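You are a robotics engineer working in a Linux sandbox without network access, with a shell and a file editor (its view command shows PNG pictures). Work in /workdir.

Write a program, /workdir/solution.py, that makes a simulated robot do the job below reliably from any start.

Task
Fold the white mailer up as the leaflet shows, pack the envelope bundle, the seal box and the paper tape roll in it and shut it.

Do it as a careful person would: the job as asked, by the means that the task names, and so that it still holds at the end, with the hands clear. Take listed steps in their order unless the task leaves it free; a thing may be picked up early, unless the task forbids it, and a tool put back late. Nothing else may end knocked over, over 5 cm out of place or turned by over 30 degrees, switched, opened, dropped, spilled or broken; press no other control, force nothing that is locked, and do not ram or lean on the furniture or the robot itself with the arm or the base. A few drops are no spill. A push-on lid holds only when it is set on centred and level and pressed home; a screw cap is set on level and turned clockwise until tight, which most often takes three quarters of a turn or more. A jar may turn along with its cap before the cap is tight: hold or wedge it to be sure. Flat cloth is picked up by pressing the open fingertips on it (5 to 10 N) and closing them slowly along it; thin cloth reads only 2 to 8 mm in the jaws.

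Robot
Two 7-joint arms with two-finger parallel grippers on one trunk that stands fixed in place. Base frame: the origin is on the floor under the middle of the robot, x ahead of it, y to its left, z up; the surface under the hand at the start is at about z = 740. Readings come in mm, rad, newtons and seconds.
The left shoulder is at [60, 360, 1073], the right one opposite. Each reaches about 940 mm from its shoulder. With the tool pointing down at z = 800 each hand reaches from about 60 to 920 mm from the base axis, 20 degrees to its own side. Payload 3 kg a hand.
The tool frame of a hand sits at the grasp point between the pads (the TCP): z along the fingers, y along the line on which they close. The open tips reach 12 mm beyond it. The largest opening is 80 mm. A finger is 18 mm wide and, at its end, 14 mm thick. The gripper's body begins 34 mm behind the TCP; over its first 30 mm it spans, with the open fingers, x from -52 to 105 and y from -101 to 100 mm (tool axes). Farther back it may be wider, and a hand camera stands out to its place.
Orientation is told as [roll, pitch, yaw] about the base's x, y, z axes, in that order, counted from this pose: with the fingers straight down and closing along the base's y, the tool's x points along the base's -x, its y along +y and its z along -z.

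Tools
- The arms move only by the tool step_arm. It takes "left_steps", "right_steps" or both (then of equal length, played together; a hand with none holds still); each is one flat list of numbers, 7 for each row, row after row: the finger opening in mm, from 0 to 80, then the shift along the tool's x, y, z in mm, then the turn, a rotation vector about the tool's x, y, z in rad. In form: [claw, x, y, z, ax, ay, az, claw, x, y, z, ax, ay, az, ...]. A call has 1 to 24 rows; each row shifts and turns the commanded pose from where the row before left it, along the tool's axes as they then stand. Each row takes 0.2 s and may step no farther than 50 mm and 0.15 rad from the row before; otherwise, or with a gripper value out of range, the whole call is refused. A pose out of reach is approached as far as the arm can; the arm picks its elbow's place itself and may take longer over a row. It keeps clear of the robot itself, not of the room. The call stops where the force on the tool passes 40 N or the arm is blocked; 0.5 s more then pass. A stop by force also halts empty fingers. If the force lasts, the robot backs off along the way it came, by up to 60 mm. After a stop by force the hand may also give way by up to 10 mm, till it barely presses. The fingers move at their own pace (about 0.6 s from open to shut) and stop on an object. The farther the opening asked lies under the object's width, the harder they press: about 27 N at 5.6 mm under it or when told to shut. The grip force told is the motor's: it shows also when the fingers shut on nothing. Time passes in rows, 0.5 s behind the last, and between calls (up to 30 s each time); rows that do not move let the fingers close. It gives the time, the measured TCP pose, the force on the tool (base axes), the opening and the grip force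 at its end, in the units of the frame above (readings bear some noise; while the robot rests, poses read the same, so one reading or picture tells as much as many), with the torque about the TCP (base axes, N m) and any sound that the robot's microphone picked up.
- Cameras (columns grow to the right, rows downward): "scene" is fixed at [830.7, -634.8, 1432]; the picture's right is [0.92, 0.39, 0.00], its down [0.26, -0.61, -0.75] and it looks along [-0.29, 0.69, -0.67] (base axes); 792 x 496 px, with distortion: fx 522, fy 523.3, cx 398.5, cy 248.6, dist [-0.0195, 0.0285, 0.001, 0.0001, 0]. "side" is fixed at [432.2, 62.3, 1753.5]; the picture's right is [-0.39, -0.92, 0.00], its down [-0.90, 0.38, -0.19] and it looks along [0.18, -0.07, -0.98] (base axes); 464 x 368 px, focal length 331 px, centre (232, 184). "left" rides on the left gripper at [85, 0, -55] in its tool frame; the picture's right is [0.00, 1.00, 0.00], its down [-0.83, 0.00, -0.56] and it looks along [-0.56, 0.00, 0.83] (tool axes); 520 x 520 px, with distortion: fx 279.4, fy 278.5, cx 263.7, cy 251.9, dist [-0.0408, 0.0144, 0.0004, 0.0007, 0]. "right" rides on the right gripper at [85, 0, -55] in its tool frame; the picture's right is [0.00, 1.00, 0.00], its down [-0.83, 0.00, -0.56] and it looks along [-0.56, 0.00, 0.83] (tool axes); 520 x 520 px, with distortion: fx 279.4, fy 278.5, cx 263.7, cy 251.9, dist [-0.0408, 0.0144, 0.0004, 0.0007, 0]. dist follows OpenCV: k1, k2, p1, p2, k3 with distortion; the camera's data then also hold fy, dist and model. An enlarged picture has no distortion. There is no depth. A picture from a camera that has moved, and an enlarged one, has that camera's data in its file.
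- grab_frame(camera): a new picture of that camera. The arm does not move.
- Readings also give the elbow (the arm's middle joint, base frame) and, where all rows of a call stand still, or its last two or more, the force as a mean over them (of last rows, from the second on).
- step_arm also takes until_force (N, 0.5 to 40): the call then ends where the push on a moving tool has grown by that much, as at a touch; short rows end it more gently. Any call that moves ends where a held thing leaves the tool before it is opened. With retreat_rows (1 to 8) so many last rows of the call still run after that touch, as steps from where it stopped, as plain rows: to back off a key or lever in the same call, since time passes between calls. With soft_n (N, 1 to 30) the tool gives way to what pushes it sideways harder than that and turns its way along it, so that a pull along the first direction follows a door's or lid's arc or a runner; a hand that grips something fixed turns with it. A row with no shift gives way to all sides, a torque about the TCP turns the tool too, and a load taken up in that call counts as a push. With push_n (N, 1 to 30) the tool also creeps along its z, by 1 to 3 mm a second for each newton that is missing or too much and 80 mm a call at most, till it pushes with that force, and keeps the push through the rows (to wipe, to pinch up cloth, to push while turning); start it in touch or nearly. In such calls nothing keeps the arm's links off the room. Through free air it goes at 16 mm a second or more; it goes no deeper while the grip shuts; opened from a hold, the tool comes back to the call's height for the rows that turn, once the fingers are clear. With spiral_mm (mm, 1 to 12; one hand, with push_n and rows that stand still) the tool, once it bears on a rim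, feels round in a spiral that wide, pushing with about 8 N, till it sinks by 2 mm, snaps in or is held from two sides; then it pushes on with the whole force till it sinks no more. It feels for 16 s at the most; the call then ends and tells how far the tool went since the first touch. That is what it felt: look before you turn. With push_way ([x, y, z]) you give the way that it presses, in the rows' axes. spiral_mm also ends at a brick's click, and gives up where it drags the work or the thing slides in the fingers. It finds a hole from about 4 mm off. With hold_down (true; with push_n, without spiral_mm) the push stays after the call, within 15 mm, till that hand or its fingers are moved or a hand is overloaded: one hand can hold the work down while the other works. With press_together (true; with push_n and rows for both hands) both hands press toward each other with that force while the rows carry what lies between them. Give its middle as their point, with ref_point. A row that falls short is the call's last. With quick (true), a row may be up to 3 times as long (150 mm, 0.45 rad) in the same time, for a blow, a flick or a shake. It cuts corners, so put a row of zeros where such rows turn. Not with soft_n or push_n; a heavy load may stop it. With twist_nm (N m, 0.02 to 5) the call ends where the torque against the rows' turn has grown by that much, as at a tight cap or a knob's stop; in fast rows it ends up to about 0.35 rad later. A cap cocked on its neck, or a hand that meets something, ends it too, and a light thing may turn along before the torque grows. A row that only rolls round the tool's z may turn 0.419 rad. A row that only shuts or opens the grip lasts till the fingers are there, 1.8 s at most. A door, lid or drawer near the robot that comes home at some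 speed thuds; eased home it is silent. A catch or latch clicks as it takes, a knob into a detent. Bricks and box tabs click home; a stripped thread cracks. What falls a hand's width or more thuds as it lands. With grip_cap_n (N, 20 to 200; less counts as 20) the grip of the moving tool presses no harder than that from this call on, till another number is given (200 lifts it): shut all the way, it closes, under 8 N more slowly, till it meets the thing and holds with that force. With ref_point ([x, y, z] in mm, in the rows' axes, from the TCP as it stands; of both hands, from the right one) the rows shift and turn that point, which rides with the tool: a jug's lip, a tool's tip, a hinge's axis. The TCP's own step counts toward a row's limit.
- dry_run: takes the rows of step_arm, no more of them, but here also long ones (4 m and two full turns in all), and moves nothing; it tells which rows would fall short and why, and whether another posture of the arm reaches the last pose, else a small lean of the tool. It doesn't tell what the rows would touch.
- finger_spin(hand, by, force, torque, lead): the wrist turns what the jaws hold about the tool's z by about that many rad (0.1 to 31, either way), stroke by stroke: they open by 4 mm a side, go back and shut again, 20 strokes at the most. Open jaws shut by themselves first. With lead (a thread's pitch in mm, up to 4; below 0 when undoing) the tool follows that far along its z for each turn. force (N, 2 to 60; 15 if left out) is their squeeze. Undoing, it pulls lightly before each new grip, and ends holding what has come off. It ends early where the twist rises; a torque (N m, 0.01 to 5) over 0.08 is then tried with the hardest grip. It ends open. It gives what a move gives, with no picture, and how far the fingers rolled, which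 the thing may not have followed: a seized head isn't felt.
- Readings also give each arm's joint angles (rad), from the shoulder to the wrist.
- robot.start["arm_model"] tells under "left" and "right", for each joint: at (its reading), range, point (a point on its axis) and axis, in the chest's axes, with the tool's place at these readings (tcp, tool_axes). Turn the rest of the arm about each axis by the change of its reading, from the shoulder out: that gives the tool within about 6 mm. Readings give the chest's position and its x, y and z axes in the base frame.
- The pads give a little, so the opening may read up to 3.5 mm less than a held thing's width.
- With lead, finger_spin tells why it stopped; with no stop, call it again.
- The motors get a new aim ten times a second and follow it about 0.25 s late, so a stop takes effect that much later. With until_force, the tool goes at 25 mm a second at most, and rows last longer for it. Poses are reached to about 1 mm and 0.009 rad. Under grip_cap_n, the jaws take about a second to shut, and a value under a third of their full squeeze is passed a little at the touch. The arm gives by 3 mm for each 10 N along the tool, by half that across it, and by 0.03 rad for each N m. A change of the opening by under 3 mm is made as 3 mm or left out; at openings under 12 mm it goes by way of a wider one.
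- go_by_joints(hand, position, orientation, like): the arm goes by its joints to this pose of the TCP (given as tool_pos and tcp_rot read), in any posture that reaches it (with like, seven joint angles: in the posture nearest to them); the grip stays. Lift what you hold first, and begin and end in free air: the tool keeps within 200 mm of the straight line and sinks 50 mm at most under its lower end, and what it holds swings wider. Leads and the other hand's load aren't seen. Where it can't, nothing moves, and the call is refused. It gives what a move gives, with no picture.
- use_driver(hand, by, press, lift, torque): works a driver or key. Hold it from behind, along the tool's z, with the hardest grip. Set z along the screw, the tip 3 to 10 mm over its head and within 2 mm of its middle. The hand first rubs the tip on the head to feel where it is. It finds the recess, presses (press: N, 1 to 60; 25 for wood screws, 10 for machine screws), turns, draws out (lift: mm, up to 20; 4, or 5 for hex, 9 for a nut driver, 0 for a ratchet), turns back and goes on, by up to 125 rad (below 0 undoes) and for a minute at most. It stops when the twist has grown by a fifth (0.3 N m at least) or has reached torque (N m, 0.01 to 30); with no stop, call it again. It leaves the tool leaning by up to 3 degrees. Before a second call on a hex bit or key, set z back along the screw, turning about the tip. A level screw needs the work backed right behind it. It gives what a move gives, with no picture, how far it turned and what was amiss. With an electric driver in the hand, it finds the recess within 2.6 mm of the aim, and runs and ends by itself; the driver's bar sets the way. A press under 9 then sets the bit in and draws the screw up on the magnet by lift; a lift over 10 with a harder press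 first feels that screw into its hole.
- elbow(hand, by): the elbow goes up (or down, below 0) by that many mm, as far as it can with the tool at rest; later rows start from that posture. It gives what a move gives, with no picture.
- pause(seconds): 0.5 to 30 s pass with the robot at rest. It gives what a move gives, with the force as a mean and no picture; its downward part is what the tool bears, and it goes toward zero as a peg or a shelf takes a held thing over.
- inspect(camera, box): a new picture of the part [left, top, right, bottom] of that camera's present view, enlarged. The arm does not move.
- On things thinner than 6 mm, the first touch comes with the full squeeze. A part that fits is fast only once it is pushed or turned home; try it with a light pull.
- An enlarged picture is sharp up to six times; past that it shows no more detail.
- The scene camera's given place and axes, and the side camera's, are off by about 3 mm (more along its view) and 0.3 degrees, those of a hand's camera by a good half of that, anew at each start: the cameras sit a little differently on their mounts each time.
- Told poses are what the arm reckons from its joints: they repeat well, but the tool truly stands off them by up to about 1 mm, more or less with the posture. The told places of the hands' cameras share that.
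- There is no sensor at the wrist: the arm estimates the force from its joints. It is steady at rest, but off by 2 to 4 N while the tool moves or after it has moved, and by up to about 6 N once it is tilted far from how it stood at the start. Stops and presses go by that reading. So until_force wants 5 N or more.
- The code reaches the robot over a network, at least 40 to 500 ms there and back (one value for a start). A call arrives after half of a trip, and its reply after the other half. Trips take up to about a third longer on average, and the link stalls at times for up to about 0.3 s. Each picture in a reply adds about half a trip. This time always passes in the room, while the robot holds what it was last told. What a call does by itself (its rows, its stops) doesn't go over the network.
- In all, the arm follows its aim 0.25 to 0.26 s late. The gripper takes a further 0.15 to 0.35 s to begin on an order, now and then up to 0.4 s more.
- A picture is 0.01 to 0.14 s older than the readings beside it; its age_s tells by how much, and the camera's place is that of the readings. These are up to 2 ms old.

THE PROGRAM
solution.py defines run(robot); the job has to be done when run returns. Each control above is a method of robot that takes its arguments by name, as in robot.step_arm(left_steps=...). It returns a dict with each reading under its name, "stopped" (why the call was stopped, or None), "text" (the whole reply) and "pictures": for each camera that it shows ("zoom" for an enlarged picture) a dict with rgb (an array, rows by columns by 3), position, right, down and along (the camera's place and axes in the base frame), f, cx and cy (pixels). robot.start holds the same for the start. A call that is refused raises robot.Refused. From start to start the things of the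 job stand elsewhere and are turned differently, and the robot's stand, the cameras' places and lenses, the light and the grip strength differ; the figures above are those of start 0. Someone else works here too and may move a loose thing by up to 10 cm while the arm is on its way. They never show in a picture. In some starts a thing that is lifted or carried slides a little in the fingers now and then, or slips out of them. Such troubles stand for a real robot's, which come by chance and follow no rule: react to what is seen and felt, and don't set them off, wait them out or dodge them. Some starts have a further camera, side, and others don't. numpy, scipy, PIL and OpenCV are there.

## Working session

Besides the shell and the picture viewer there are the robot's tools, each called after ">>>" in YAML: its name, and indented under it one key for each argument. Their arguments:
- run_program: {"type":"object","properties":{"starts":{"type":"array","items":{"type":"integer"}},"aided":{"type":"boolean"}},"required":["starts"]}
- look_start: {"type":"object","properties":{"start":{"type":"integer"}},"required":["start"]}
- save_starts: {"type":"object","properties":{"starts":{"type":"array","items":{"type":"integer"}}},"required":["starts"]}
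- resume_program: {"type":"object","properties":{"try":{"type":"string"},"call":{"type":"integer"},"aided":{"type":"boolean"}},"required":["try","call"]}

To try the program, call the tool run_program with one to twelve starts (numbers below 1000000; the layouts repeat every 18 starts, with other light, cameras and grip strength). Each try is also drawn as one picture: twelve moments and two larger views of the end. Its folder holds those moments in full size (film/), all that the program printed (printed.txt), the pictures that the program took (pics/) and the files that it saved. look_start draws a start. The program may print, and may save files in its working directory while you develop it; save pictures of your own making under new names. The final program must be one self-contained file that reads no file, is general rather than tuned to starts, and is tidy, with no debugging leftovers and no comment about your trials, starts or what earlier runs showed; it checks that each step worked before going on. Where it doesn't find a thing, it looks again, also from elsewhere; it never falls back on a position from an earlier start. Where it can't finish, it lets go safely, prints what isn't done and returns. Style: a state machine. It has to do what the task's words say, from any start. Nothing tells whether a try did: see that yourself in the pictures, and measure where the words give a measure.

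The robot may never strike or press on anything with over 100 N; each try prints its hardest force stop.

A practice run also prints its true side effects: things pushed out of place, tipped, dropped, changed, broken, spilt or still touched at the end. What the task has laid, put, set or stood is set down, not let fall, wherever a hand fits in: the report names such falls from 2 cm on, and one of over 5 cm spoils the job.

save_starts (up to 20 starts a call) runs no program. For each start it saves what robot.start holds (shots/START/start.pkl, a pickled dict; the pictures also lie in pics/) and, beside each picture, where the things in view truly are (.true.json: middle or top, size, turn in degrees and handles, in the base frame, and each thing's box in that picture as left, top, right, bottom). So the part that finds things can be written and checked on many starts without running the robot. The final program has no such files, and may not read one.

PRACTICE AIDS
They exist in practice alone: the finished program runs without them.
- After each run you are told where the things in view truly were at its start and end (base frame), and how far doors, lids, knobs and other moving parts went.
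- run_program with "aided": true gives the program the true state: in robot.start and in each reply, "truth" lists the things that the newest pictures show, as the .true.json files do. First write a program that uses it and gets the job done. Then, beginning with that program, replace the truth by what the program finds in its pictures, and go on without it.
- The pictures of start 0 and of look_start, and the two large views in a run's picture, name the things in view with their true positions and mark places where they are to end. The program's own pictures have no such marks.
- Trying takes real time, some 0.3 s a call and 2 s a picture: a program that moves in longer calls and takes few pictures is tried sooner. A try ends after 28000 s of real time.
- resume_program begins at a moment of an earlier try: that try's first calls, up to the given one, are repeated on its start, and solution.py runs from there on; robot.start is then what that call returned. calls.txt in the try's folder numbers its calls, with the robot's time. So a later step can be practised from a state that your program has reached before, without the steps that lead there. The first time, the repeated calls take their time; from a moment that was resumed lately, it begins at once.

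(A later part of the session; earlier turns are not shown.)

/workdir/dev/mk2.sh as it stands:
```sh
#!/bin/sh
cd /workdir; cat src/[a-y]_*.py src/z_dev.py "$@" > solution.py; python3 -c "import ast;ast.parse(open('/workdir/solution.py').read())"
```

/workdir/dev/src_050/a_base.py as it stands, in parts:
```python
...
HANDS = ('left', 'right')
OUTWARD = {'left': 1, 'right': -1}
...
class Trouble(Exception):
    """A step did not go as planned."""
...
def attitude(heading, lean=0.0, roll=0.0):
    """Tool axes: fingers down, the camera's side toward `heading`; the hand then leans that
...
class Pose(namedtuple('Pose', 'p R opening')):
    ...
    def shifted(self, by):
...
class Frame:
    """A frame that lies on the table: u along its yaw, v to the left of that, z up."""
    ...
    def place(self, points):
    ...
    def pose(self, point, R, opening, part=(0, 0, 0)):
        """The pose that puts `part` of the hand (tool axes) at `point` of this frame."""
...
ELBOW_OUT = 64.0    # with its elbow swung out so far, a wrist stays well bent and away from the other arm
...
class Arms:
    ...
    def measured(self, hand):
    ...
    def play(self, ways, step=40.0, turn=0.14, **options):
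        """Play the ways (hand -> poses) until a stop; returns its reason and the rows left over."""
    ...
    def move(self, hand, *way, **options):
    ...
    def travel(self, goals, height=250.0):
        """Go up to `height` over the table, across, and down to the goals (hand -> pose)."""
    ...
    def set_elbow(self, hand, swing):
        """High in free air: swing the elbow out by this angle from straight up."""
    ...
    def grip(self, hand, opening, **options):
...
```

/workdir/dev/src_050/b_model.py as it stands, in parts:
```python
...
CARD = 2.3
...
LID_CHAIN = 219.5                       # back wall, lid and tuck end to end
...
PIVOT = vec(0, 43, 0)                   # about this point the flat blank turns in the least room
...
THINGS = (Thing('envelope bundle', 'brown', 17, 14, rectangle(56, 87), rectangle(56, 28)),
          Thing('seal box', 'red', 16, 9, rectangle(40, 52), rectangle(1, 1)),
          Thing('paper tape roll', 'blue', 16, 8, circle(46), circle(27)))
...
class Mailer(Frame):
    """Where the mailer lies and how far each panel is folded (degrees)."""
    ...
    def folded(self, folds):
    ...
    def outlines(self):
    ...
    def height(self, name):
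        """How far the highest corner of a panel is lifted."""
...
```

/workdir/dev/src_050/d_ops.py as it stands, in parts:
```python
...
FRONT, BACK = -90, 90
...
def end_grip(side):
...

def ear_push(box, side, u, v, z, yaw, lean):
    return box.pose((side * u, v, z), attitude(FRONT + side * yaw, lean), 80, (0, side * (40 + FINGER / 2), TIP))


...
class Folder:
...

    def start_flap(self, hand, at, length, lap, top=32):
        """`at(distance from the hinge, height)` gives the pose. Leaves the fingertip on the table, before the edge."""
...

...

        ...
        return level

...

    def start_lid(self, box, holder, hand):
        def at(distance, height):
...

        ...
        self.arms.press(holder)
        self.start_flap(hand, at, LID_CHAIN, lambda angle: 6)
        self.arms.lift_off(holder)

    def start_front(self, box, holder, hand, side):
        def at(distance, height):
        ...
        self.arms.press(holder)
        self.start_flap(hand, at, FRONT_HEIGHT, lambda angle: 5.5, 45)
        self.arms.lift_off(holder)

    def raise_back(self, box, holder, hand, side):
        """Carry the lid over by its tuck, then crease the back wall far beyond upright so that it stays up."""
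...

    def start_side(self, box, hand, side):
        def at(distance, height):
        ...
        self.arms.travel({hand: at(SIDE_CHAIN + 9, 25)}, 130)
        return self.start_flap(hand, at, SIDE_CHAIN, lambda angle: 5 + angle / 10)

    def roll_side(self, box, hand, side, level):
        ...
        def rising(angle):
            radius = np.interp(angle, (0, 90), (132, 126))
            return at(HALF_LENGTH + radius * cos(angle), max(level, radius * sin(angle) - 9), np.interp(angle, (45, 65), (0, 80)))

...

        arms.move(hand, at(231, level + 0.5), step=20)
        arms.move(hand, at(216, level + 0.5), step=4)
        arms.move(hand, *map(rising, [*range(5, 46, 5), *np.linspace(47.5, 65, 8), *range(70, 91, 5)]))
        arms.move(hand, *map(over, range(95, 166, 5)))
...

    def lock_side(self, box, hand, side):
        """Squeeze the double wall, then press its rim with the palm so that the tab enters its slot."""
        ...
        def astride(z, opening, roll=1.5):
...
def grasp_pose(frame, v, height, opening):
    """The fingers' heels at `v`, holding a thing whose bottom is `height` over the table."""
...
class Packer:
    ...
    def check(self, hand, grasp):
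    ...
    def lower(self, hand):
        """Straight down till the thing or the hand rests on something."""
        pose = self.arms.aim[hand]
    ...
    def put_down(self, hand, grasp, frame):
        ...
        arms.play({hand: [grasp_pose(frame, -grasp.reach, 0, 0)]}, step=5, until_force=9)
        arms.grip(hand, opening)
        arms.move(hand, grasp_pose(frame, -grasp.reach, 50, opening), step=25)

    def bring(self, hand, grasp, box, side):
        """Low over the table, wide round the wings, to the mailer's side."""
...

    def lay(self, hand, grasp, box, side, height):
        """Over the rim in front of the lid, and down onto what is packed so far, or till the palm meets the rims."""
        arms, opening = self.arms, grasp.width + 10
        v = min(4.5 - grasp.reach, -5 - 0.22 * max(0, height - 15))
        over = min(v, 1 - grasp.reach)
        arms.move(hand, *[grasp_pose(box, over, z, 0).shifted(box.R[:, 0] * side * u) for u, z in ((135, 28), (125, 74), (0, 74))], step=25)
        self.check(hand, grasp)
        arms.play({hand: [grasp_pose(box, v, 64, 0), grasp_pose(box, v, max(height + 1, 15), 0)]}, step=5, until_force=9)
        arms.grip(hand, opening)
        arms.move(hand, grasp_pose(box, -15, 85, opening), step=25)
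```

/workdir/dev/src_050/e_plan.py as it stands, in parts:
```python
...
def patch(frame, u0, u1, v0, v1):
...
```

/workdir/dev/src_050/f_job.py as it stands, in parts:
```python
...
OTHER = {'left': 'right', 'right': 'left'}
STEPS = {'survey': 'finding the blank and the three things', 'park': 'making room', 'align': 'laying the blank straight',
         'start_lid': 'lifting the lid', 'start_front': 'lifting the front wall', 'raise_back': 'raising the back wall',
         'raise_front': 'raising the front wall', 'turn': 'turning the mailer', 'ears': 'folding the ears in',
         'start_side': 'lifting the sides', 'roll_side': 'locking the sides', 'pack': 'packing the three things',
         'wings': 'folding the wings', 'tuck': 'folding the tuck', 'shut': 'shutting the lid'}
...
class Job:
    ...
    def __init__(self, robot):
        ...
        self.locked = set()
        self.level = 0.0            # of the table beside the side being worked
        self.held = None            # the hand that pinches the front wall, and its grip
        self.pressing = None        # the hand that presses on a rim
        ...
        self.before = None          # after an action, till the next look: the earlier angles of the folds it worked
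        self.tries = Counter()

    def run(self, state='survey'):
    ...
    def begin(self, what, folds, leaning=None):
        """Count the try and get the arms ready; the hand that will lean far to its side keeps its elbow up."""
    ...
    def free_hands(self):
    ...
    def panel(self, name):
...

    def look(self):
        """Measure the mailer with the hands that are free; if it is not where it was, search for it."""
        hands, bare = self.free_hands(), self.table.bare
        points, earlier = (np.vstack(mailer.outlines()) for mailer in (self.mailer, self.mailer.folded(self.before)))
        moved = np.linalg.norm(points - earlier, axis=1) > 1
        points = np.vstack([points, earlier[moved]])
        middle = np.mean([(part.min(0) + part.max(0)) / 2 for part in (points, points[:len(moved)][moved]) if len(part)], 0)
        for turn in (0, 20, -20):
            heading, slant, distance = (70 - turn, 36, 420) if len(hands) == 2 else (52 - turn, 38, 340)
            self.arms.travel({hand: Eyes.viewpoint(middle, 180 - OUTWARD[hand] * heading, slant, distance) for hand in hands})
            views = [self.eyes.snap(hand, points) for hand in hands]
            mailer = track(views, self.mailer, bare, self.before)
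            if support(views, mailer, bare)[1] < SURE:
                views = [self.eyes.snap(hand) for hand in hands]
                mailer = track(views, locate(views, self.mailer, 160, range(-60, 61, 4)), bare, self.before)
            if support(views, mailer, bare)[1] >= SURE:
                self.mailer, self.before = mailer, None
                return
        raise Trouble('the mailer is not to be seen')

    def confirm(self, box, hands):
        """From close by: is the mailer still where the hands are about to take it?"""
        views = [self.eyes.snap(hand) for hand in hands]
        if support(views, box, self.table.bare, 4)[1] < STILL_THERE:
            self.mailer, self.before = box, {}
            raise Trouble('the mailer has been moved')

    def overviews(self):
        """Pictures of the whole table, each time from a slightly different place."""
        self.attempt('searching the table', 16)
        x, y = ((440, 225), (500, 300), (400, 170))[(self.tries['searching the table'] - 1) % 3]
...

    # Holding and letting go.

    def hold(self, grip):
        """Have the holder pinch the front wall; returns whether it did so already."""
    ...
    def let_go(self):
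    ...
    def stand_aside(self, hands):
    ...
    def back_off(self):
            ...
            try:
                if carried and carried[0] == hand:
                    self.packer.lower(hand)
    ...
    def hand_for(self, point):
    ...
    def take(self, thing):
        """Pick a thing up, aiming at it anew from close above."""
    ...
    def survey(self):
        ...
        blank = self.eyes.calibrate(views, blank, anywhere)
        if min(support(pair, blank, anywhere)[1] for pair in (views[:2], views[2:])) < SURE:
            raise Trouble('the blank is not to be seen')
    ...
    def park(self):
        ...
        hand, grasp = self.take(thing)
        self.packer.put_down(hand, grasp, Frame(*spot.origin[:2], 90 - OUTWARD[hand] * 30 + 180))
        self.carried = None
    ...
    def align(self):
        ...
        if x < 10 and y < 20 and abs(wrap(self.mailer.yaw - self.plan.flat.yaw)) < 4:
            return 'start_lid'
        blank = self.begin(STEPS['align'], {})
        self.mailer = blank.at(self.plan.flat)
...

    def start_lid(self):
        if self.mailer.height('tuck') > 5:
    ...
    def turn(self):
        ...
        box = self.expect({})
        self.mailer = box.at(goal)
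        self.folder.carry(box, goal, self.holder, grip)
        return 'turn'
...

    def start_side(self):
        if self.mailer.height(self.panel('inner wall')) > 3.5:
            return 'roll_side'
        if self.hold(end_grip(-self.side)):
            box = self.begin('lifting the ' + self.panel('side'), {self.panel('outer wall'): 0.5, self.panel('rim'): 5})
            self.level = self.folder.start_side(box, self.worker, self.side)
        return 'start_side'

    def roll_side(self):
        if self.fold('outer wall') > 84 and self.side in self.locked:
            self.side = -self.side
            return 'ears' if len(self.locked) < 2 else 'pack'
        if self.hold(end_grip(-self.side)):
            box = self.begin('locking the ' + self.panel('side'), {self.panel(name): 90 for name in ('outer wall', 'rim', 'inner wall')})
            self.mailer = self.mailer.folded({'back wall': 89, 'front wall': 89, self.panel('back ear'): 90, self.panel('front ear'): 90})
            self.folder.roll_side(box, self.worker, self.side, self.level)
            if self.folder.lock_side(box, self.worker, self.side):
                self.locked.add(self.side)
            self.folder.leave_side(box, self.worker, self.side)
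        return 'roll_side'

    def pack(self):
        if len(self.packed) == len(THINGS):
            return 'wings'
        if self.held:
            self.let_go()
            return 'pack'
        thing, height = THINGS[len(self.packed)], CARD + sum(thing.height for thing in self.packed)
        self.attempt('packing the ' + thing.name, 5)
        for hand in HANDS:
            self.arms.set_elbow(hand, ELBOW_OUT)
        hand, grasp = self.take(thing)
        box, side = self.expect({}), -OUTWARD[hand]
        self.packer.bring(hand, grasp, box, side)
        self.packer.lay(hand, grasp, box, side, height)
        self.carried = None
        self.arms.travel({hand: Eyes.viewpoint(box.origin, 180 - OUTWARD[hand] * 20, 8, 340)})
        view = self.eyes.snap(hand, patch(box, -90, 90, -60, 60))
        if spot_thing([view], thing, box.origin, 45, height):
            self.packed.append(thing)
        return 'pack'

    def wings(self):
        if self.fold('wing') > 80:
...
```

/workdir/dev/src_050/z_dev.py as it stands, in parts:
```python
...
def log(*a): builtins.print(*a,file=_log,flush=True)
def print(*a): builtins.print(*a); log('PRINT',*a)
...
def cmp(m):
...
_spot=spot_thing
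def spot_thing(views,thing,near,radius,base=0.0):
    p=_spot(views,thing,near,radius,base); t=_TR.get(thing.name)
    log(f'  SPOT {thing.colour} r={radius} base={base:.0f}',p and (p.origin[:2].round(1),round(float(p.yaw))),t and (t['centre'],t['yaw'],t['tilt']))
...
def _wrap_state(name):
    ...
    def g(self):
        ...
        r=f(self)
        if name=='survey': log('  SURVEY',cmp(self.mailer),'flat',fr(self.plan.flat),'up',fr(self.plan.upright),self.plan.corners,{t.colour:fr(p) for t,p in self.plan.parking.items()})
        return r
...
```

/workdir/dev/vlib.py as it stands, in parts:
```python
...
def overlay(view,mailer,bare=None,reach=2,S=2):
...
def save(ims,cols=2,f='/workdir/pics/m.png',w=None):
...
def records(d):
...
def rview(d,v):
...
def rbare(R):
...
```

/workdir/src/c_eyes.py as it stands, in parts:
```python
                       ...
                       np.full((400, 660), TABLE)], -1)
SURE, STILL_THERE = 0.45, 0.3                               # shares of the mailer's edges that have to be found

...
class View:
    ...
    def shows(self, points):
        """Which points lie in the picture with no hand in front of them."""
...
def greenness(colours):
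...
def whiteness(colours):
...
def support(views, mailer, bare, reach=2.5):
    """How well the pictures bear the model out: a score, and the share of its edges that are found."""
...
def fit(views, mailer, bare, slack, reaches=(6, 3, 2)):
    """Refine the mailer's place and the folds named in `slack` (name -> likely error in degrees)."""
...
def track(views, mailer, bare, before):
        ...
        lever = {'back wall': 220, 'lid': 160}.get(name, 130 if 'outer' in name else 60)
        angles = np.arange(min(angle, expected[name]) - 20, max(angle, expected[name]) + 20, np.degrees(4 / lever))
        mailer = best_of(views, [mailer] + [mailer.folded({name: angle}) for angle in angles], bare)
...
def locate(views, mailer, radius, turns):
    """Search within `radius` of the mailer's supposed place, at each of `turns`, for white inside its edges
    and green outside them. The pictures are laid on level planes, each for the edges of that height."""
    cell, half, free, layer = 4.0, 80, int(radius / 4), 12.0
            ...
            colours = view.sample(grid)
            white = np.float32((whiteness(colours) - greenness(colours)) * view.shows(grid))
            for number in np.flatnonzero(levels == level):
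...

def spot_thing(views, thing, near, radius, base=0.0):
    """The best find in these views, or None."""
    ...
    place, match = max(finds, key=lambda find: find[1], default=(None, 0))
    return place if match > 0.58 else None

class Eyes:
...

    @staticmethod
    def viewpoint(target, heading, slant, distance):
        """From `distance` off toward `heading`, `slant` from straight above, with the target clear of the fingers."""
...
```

```bash
cd /workdir && python3 - <<'EOF'
p='/workdir/src/c_eyes.py'; s=open(p).read()
s=s.replace("white = np.float32((whiteness(colours) - greenness(colours)) * view.shows(grid))","white = np.float32((whiteness(colours) - greenness(colours)) * view.shows(grid) / (1 + (level / 70) ** 2))")
s=s.replace("and green outside them. The pictures are laid on level planes, each for the edges of that height.","and green outside them. The pictures are laid on level planes, each for the edges of that height;\n    high edges sway, and count for less.")
open(p,'w').write(s)
EOF
python3 dev/v9.py 050_start1 | cut -c1-330; cat > dev/v10.py <<'EOF'
exec(open('/workdir/dev/vlib.py').read())
d=sys.argv[1]; R=records(d); bare=rbare(R); ims=[]; done=set()
for kind,n,k in R:
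    if kind=='track' and str(n) in sys.argv[2:] and n not in done:
        done.add(n); V=[rview(d,v) for v in k['views']]; m=track(V,Mailer(*k['prior']),bare,k['changed'])
        print(n,[round(support([v],m,bare)[1],2) for v in V],[round(support([v],fit([v],m,bare,{}),bare)[1],2) for v in V])
        ims+=[overlay(v,m,bare,2.5) for v in V]
save(ims,2,w=700)
EOF
python3 dev/v10.py 050_start1 331 456
```

```text
050_start1 2.1s 74:5/-1>1(0.87) 92:4/-1>1(0.84) 109:3/-1>1(0.81) 132:2/-2>2(0.71) 151:1/0>1(0.87) 160:1/2>3(0.88) 161:3/-1>3(0.86) 164:5/1>4(0.90) 165:7/-2>4(0.87) 168:8/0>2(0.87) 177:4/-1>3(0.89) 178:4/1>3(0.82) 181:6/2>4(0.88) 182:7/1>4(0.85) 185:9/0>2(0.84) 194:4/-1>4(0.92) 205:5/-1>3(0.91) 213:2/-2>2(0.66) 222:4/1>3(0.91) 22
331 [np.float64(0.58), np.float64(0.56)] [np.float64(0.71), np.float64(0.6)]
456 [np.float64(0.48), np.float64(0.3)] [np.float64(0.48), np.float64(0.42)]
```

View /workdir/pics/m.png

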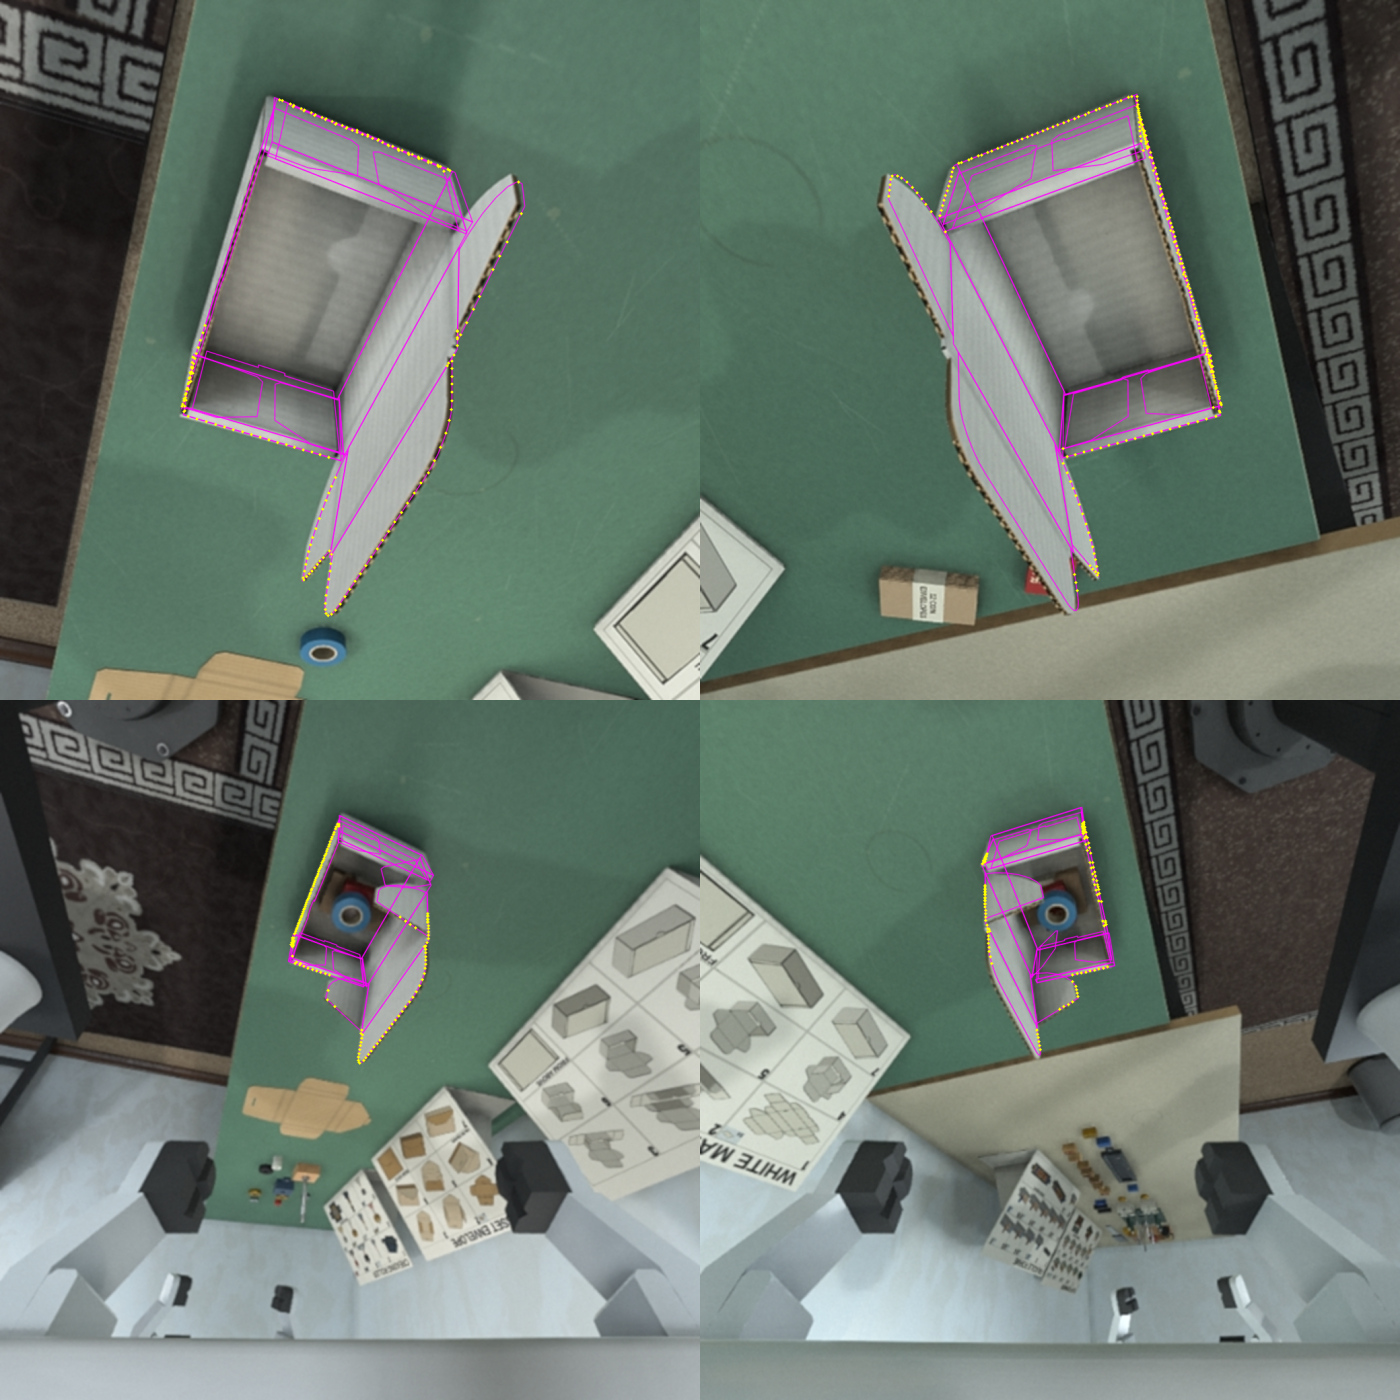

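```bash
cd /workdir && for r in 046_start0 047_start1 048_start0 050_start1 050_start3; do echo $r; grep -h 'start_flap' runs/$r/log.txt | awk '{k=$3; sub(/.*:/,"",k); if(!b)b=k; if(k==b) {match($0,/F\[[^]]*\]/); f=substr($0,RSTART,RLENGTH)} else if(k==b+2){ sub(/.*\) /,""); print "  ",f,$0}}' | sed -E 's/ (bw|fw|[lr]fe|[lr]be|[lr]iw|[lr]ow|[lr]r)=(8[0-9]|9[0-9])\b//g' | cut -c1-80; done
```

```text
046_start0
   F[ -3 -14   3] l=3  
   F[ 1 12  0] fw=16 l=3  
   F[-2 -6  1] lbe=-19 rr=7  
047_start1
   F[ -1 -11   1] l=4  
   F[-2  9  2] fw=4 l=5  
   F[-1 13  0] fw=18 l=5  
048_start0
050_start1
   F[ -3 -14   2] l=4  
   F[-2 14  2] fw=16 l=4  
   F[-2 -7  1] lbe=-22 rr=5  
   F[-1  6  1] liw=-2 lr=4 l=8  
050_start3
   F[-1 13  2] l=4  
   F[ -4 -15   1] fw=17 l=4  
   F[-1  6 -1] lr=4 rbe=-21 rfe=-5  
```

```bash
cd /workdir && python3 - <<'EOF'
def sub(p,*pairs):
    s=open(p).read()
    for a,b in pairs:
        if isinstance(a,tuple): a=s[s.index(a[0]):s.index(a[1],s.index(a[0]))]
        assert s.count(a)==1,(a,s.count(a))
        s=s.replace(a,b)
    open(p,'w').write(s)
open('/workdir/dev/ed.py','w').write('''def sub(p,*pairs):
    p='/workdir/src/'+p; s=open(p).read()
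    for a,b in pairs:
        if isinstance(a,tuple): a=s[s.index(a[0]):s.index(a[1],s.index(a[0]))]
        assert s.count(a)==1,(a,s.count(a))
        s=s.replace(a,b)
    open(p,'w').write(s)
''')
sub('/workdir/src/c_eyes.py',
("SURE, STILL_THERE = 0.45, 0.3                               # shares of the mailer's edges that have to be found",
 "SURE, LIKELY, STILL_THERE = 0.62, 0.45, 0.3                 # shares of the mailer's edges that have to be found"),
("def spot_thing(views, thing, near, radius, base=0.0):","def spot_thing(views, thing, near, radius, base=0.0, least=0.58):"),
("return place if match > 0.58 else None","return place if match > least else None"))

sub('/workdir/src/d_ops.py',
("def start_lid(self, box, holder, hand):","def start_lid(self, box, holder, hand, firmer):"),
("self.start_flap(hand, at, LID_CHAIN, lambda angle: 6)","self.start_flap(hand, at, LID_CHAIN, lambda angle: 6 + firmer, 32)"),
("def start_front(self, box, holder, hand, side):","def start_front(self, box, holder, hand, side, firmer):"),
("lambda angle: 5.5, 45)","lambda angle: 5.5 + firmer, 45)"),
("def start_flap(self, hand, at, length, lap, top=32):","def start_flap(self, hand, at, length, lap, top):"),
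("def start_side(self, box, hand, side):","def start_side(self, box, hand, side, firmer):"),
("lambda angle: 5 + angle / 10)","lambda angle: 5 + firmer + angle / 9, 38)"),
("np.interp(angle, (45, 65), (0, 80)))","np.interp(angle, (64, 90), (0, 80)))"),
("""        arms.move(hand, at(231, level + 0.5), step=20)
""","""        arms.travel({hand: at(231, 25)}, 130)
        arms.move(hand, at(231, level + 0.5), step=10)
"""),
("[*range(5, 46, 5), *np.linspace(47.5, 65, 8), *range(70, 91, 5)]","[*range(4, 64, 4), *range(64, 91, 2)]"),
(("    def lock_side(","    @staticmethod\n    def inner_wall"),'''    def straddle_side(self, box, hand, side):
        """Come down over a side that stands but is not locked."""
        self.arms.travel({hand: astride(box, side, 105, 60)}, 130)
        self.arms.move(hand, astride(box, side, 46, 60), step=15)

    def lock_side(self, box, hand, side):
        """Squeeze the double wall and press its rim with the palm till the tab clicks into its slot; says if it did."""
        arms, clicks = self.arms, self.arms.clicks

        def go(roll, *stations):
            arms.move(hand, *[astride(box, side, z, opening, roll) for z, opening in stations], step=3)

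        for z in (46, 49, 52):
            go(1.5, (z, 13), (z, 6), (z, 6))
            if arms.measured(hand).opening < 12:
                break
        if 7.3 < arms.measured(hand).opening < 12:
            go(1.5, (z, 12))
            for roll in (1.5, 3.5, 0, 1.5):
                # Under the palm, the squeeze slides the tab over the floor to its slot.
                go(roll, (35, 12), (28.5, 12), *[(28.5, 6)] * 3)
                go(roll, (25.5, 6), *[(25.5, 12)] * 3)
                if arms.clicks > clicks:
                    break
            go(1.5, (38, 12))
        arms.grip(hand, 60)
        arms.move(hand, astride(box, side, 105, 60).shifted(-11 * box.R[:, 1]))
        return arms.clicks > clicks

'''),
("def ear_push(box",'''def astride(box, side, z, opening, roll=1.5):
    return box.pose((side * 80.2, -9, z), attitude(FRONT, 0, -side * roll), opening)


def ear_push(box'''),
(("    def lay(self","        arms.grip(hand, opening)\n        arms.move(hand, grasp_pose(box, -15"),'''    def lay(self, hand, grasp, box, side, height):
        """Over the rim in front of the lid, and down onto what is packed so far, or till the palm meets the rims.
        A thing that comes to rest too high is taken back to the table."""
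        arms, opening = self.arms, grasp.width + 10
        v = min(4.5 - grasp.reach, -5 - 0.22 * max(0, height - 15))
        way = [grasp_pose(box, min(v, 1 - grasp.reach), z, 0).shifted(box.R[:, 0] * side * u) for u, z in ((135, 28), (125, 74), (0, 74))]
        arms.move(hand, *way, step=25)
        self.check(hand, grasp)
        laid = grasp_pose(box, v, max(height + 1, 15), 0)
        arms.play({hand: [grasp_pose(box, v, 64, 0), laid]}, step=5, until_force=9)
        if arms.measured(hand).p[2] > laid.p[2] + 16:
            arms.move(hand, *way[::-1], step=25)
            self.put_down(hand, grasp, Frame(*box.place((side * 200, -10, 0))[:2], box.yaw))
            raise Trouble('the thing does not go into the mailer')
'''),
('''        """Straight down till the thing or the hand rests on something."""''','''        """Straight down till the thing rests on something."""'''))

sub('/workdir/src/f_job.py',
("""'align': 'laying the blank straight',
""","""'align': 'laying the blank straight',
         'calibrate': 'measuring the blank',
"""),
("""        self.level = 0.0            # of the table beside the side being worked
""","""        self.level = None           # of the table beside a side that has just been lifted a little
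"""),
(("    def look(self):","    def confirm("),'''    def look(self):
        """Measure the mailer with the hands that are free; if it is not where it was, search for it."""
        hands = self.free_hands()
        points, earlier = (np.vstack(mailer.outlines()) for mailer in (self.mailer, self.mailer.folded(self.before)))
        moved = np.linalg.norm(points - earlier, axis=1) > 1
        parts = np.vstack([points, earlier[moved]]), points[moved]
        middle = np.mean([(part.min(0) + part.max(0)) / 2 for part in parts if len(part)], 0)
        for turn in (0, 20, -20):
            heading, slant, distance = np.add(LOOKS[len(hands)], (turn, 0, 0))
            self.arms.travel({hand: Eyes.viewpoint(middle, 180 - OUTWARD[hand] * heading, slant, distance) for hand in hands})
            for hand in hands:
                self.arms.set_elbow(hand, ELBOW_OUT)
            finds = [self.measure(hands, self.mailer)]
            if finds[0][0] < SURE:
                wide = [self.eyes.snap(hand) for hand in hands]
                finds.append(self.measure(hands, locate(wide, self.mailer, 160, range(-60, 61, 4))))
            share, found = max(finds, key=lambda find: find[0])
            if share > LIKELY:
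                self.mailer, self.before = self.mailer.at(found).folded({name: found.folds[name] for name in self.before}), None
                return
        raise Trouble('the mailer is not to be seen')

    def measure(self, hands, guess):
        """The share of the mailer's edges that enlarged pictures show near `guess`, and the mailer as they show it."""
        points = np.vstack(guess.outlines() + guess.folded(self.before).outlines())
        views = [self.eyes.snap(hand, points) for hand in hands]
        found = track(views, guess, self.table.bare, self.before)
        return support(views, found, self.table.bare)[1], found

'''),
("STEPS = {","LOOKS = {1: (52, 38, 340), 2: (70, 36, 420)}      # with so many hands: heading outward, slant and distance\nSTEPS = {"),
("if carried and carried[0] == hand:","if carried and carried[0] == hand and abs(arms.measured(hand).opening - carried[1].width) < 6:"),
("for pair in (views[:2], views[2:])) < SURE:","for pair in (views[:2], views[2:])) < LIKELY:"),
("Frame(*spot.origin[:2], 90 - OUTWARD[hand] * 30 + 180))","Frame(*spot.origin[:2], -90 - OUTWARD[hand] * 30))"),
("""            return 'start_lid'
        blank""","""            return 'start_lid' if self.calibrated else 'calibrate'
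        blank"""),
("""        self.tries = Counter()
""","""        self.calibrated = False
        self.tries = Counter()
"""),
(("    def start_lid(self):","    def raise_back("),'''    def calibrate(self):
        """See the flat blank from the postures of the later looks, and from close by."""
        blank, views = self.begin(STEPS['calibrate'], {}), []
        for hand in HANDS:
            self.stand_aside([OTHER[hand]])
            for heading, slant, distance in (*LOOKS.values(), (100, 20, 190), (0, 20, 190)):
                self.arms.travel({hand: Eyes.viewpoint(blank.place(PIVOT), 180 - OUTWARD[hand] * heading, slant, distance)}, 120)
                views.append(self.eyes.snap(hand, np.vstack(blank.outlines())))
        blank = self.eyes.calibrate(views, blank, self.table.bare)
        if min(support([view], blank, self.table.bare)[1] for view in views) < LIKELY:
            self.eyes.errors = {hand: np.zeros(6) for hand in HANDS}
            raise Trouble('the pictures of the blank do not agree')
        self.mailer, self.before, self.calibrated = blank, None, True
        return 'align'

    def start_lid(self):
        if self.mailer.height('tuck') > 5:
            return 'start_front'
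        firmer = self.tries[STEPS['start_lid']]
        self.folder.start_lid(self.begin(STEPS['start_lid'], {'back wall': 0, 'lid': 4}), self.holder, self.worker, firmer)
        return 'start_lid'

    def start_front(self):
        if self.mailer.height('front wall') > 9:
            return 'raise_back'
        firmer = self.tries[STEPS['start_front']]
        self.folder.start_front(self.begin(STEPS['start_front'], {'front wall': 17}), self.worker, self.holder, self.side, firmer)
        return 'start_front'

'''),
("""        self.mailer = box.at(goal)
        self.folder.carry""","""        self.mailer = box.at(goal).folded({'back wall': 84, 'front wall': 89})
        self.folder.carry"""),
(("    def start_side(self):","    def wings("),'''    def start_side(self):
        if self.mailer.height(self.panel('inner wall')) > (12 if self.level is None else 3.5):
            return 'roll_side'
        if self.hold(end_grip(-self.side)):
            what = 'lifting the ' + self.panel('side')
            box = self.begin(what, {self.panel('outer wall'): 0.5, self.panel('rim'): 7})
            self.level = self.folder.start_side(box, self.worker, self.side, self.tries[what] - 1)
        return 'start_side'

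    def roll_side(self):
        if self.side in self.locked:
            self.side = -self.side
            return 'ears' if len(self.locked) < 2 else 'pack'
        if not self.hold(end_grip(-self.side)):
            return 'roll_side'
        chain = [self.panel(name) for name in ('outer wall', 'rim', 'inner wall')]
        box = self.begin('locking the ' + self.panel('side'), dict.fromkeys(chain, 90))
        self.before |= dict.fromkeys(chain, 0)
        level, self.level = self.level or 0, None
        if box.folds[chain[0]] > 70:
            self.folder.straddle_side(box, self.worker, self.side)
        else:
            self.folder.roll_side(box, self.worker, self.side, level)
        if not self.folder.lock_side(box, self.worker, self.side):
            return 'start_side'
        self.locked.add(self.side)
        self.mailer = self.mailer.folded(dict.fromkeys(['back wall', 'front wall', self.panel('back ear'), self.panel('front ear')], 89))
        self.before = {'lid': box.folds['lid']}
        return 'roll_side'

    def pack(self):
        if len(self.packed) == len(THINGS):
            return 'wings'
        if self.held:
            self.let_go()
            return 'pack'
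        thing, height = THINGS[len(self.packed)], CARD + sum(thing.height for thing in self.packed)
        if self.tries['packing the ' + thing.name] and self.inside(thing, height):
            self.packed.append(thing)
            return 'pack'
        box = self.begin('packing the ' + thing.name, {})
        hand, grasp = self.take(thing)
        self.packer.bring(hand, grasp, box, -OUTWARD[hand])
        self.packer.lay(hand, grasp, box, -OUTWARD[hand], height)
        self.carried = None
        return 'pack'

'''),
("    # Holding and letting go.\n",'''    def inside(self, thing, height):
        """Does the thing lie in the mailer?"""
        box, hand = self.mailer, self.hand_for(self.mailer.origin)
        self.stand_aside([OTHER[hand]])
        self.arms.travel({hand: Eyes.viewpoint(box.origin, 180 - OUTWARD[hand] * 20, 8, 340)})
        return spot_thing([self.eyes.snap(hand, patch(box, -90, 90, -60, 60))], thing, box.origin, 49, height, 0.3) is not None

    # Holding and letting go.
'''))
sub('/workdir/src/z_dev.py',("def spot_thing(views,thing,near,radius,base=0.0):\n    p=_spot(views,thing,near,radius,base)","def spot_thing(views,thing,near,radius,base=0.0,*a):\n    p=_spot(views,thing,near,radius,base,*a)"),
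("        if name=='survey':","        if name=='calibrate': log('  CALIB',cmp(self.mailer),*self.eyes.errors.values())\n        if name=='survey':"))
EOF
python3 dev/v6.py 050_start1:74,92,109,132,151,160,194,213,245,289,309,422,486,502 050_start3:186,200,221,242 | cut -c7-150
```

```text
art1 74 0.1s sh=0.87 d=(-0.9,-0.3,-0.1) 
art1 92 1.6s sh=0.84 d=(-0.1,1.3,-0.3) bw=2/0 l=1/4
art1 109 0.4s sh=0.81 d=(-0.7,0.4,0.0) fw=18/16 rr=0/4
art1 132 4.1s sh=0.72 d=(-1.8,0.1,0.0) fw=19/16 bw=92/93 l=12/11 rbe=-23/-22 rr=5/-0 lbe=-22/-22
art1 151 2.7s sh=0.87 d=(0.7,0.6,0.4) fw=85/85 bw=92/92 l=12/11 rfe=-1/-1 lfe=-3/-1
art1 160 0.9s sh=0.88 d=(3.2,1.1,0.3) bw=84/84 l=11/10
art1 194 1.0s sh=0.92 d=(3.6,-0.1,0.1) bw=81/81 l=8/8 rbe=84/84 rr=1/-3
art1 213 6.2s sh=0.66 d=(-1.2,-1.0,-0.1) fw=88/85 bw=80/81 l=11/8 rfe=93/89 row=19/13 rr=-26/5!! riw=-5/-1
art1 245 2.7s sh=0.87 d=(2.9,0.9,-0.2) bw=87/88 l=11/9 row=88/88 rr=35/87!! riw=91/93
art1 289 0.7s sh=0.86 d=(-1.1,0.8,0.3) low=1/1 lr=2/2
art1 309 2.0s sh=0.93 d=(-1.3,0.6,0.3) low=8/8 lr=8/6 liw=11/13
art1 422 0.7s sh=0.85 d=(-0.3,1.0,0.6) fw=93/89 rw=99/99
art1 486 0.9s sh=0.77 d=(2.8,0.5,-0.3) l=-8/-9 t=60/60
art1 502 4.2s sh=0.70 d=(-1.0,0.7,-0.1) fw=92/89 l=96/92 t=80/84
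art3 186 2.7s sh=0.94 d=(0.3,-0.7,0.3) bw=82/82 l=10/9 low=89/89 lr=-3/70!! liw=94/107!!
art3 200 3.1s sh=0.81 d=(-1.9,-0.1,0.0) bw=83/83 l=9/9 low=88/50!! lr=93/67!! liw=126/7!!
art3 221 5.2s sh=0.89 d=(-1.1,0.1,-0.1) bw=83/83 l=8/9 low=52/51 lr=61/69!! liw=16/7!!
art3 242 4.8s sh=0.89 d=(-0.6,0.7,-0.6) bw=83/83 l=7/9 low=51/50 lr=63/71!! liw=15/7
```

```bash
cd /workdir && python3 - <<'EOF'
exec(open('/workdir/dev/ed.py').read())
sub('c_eyes.py',("np.arange(min(angle, expected[name]) - 20, max(angle, expected[name]) + 20,","np.arange(min(angle - 6, expected[name] - 15), max(angle, expected[name]) + 20,"))
sub('f_job.py',("""        self.level = None           # of the table beside a side that has just been lifted a little
""","""        self.level = 0.0            # of the table beside the side being worked
        self.started = False        # whether that side has just been lifted a little
"""),
("(12 if self.level is None else 3.5)","(3.5 if self.started else 12)"),
("""self.side, self.tries[what] - 1)
""","""self.side, self.tries[what] - 1)
            self.started = True
"""),
("        level, self.level = self.level or 0, None\n","        self.started = False\n"),
("self.side, level)","self.side, self.level)"))
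EOF
dev/mk2.sh; python3 -m pyflakes solution.py 2>&1 | head
```

```text
python3.13: No module named pyflakes
```

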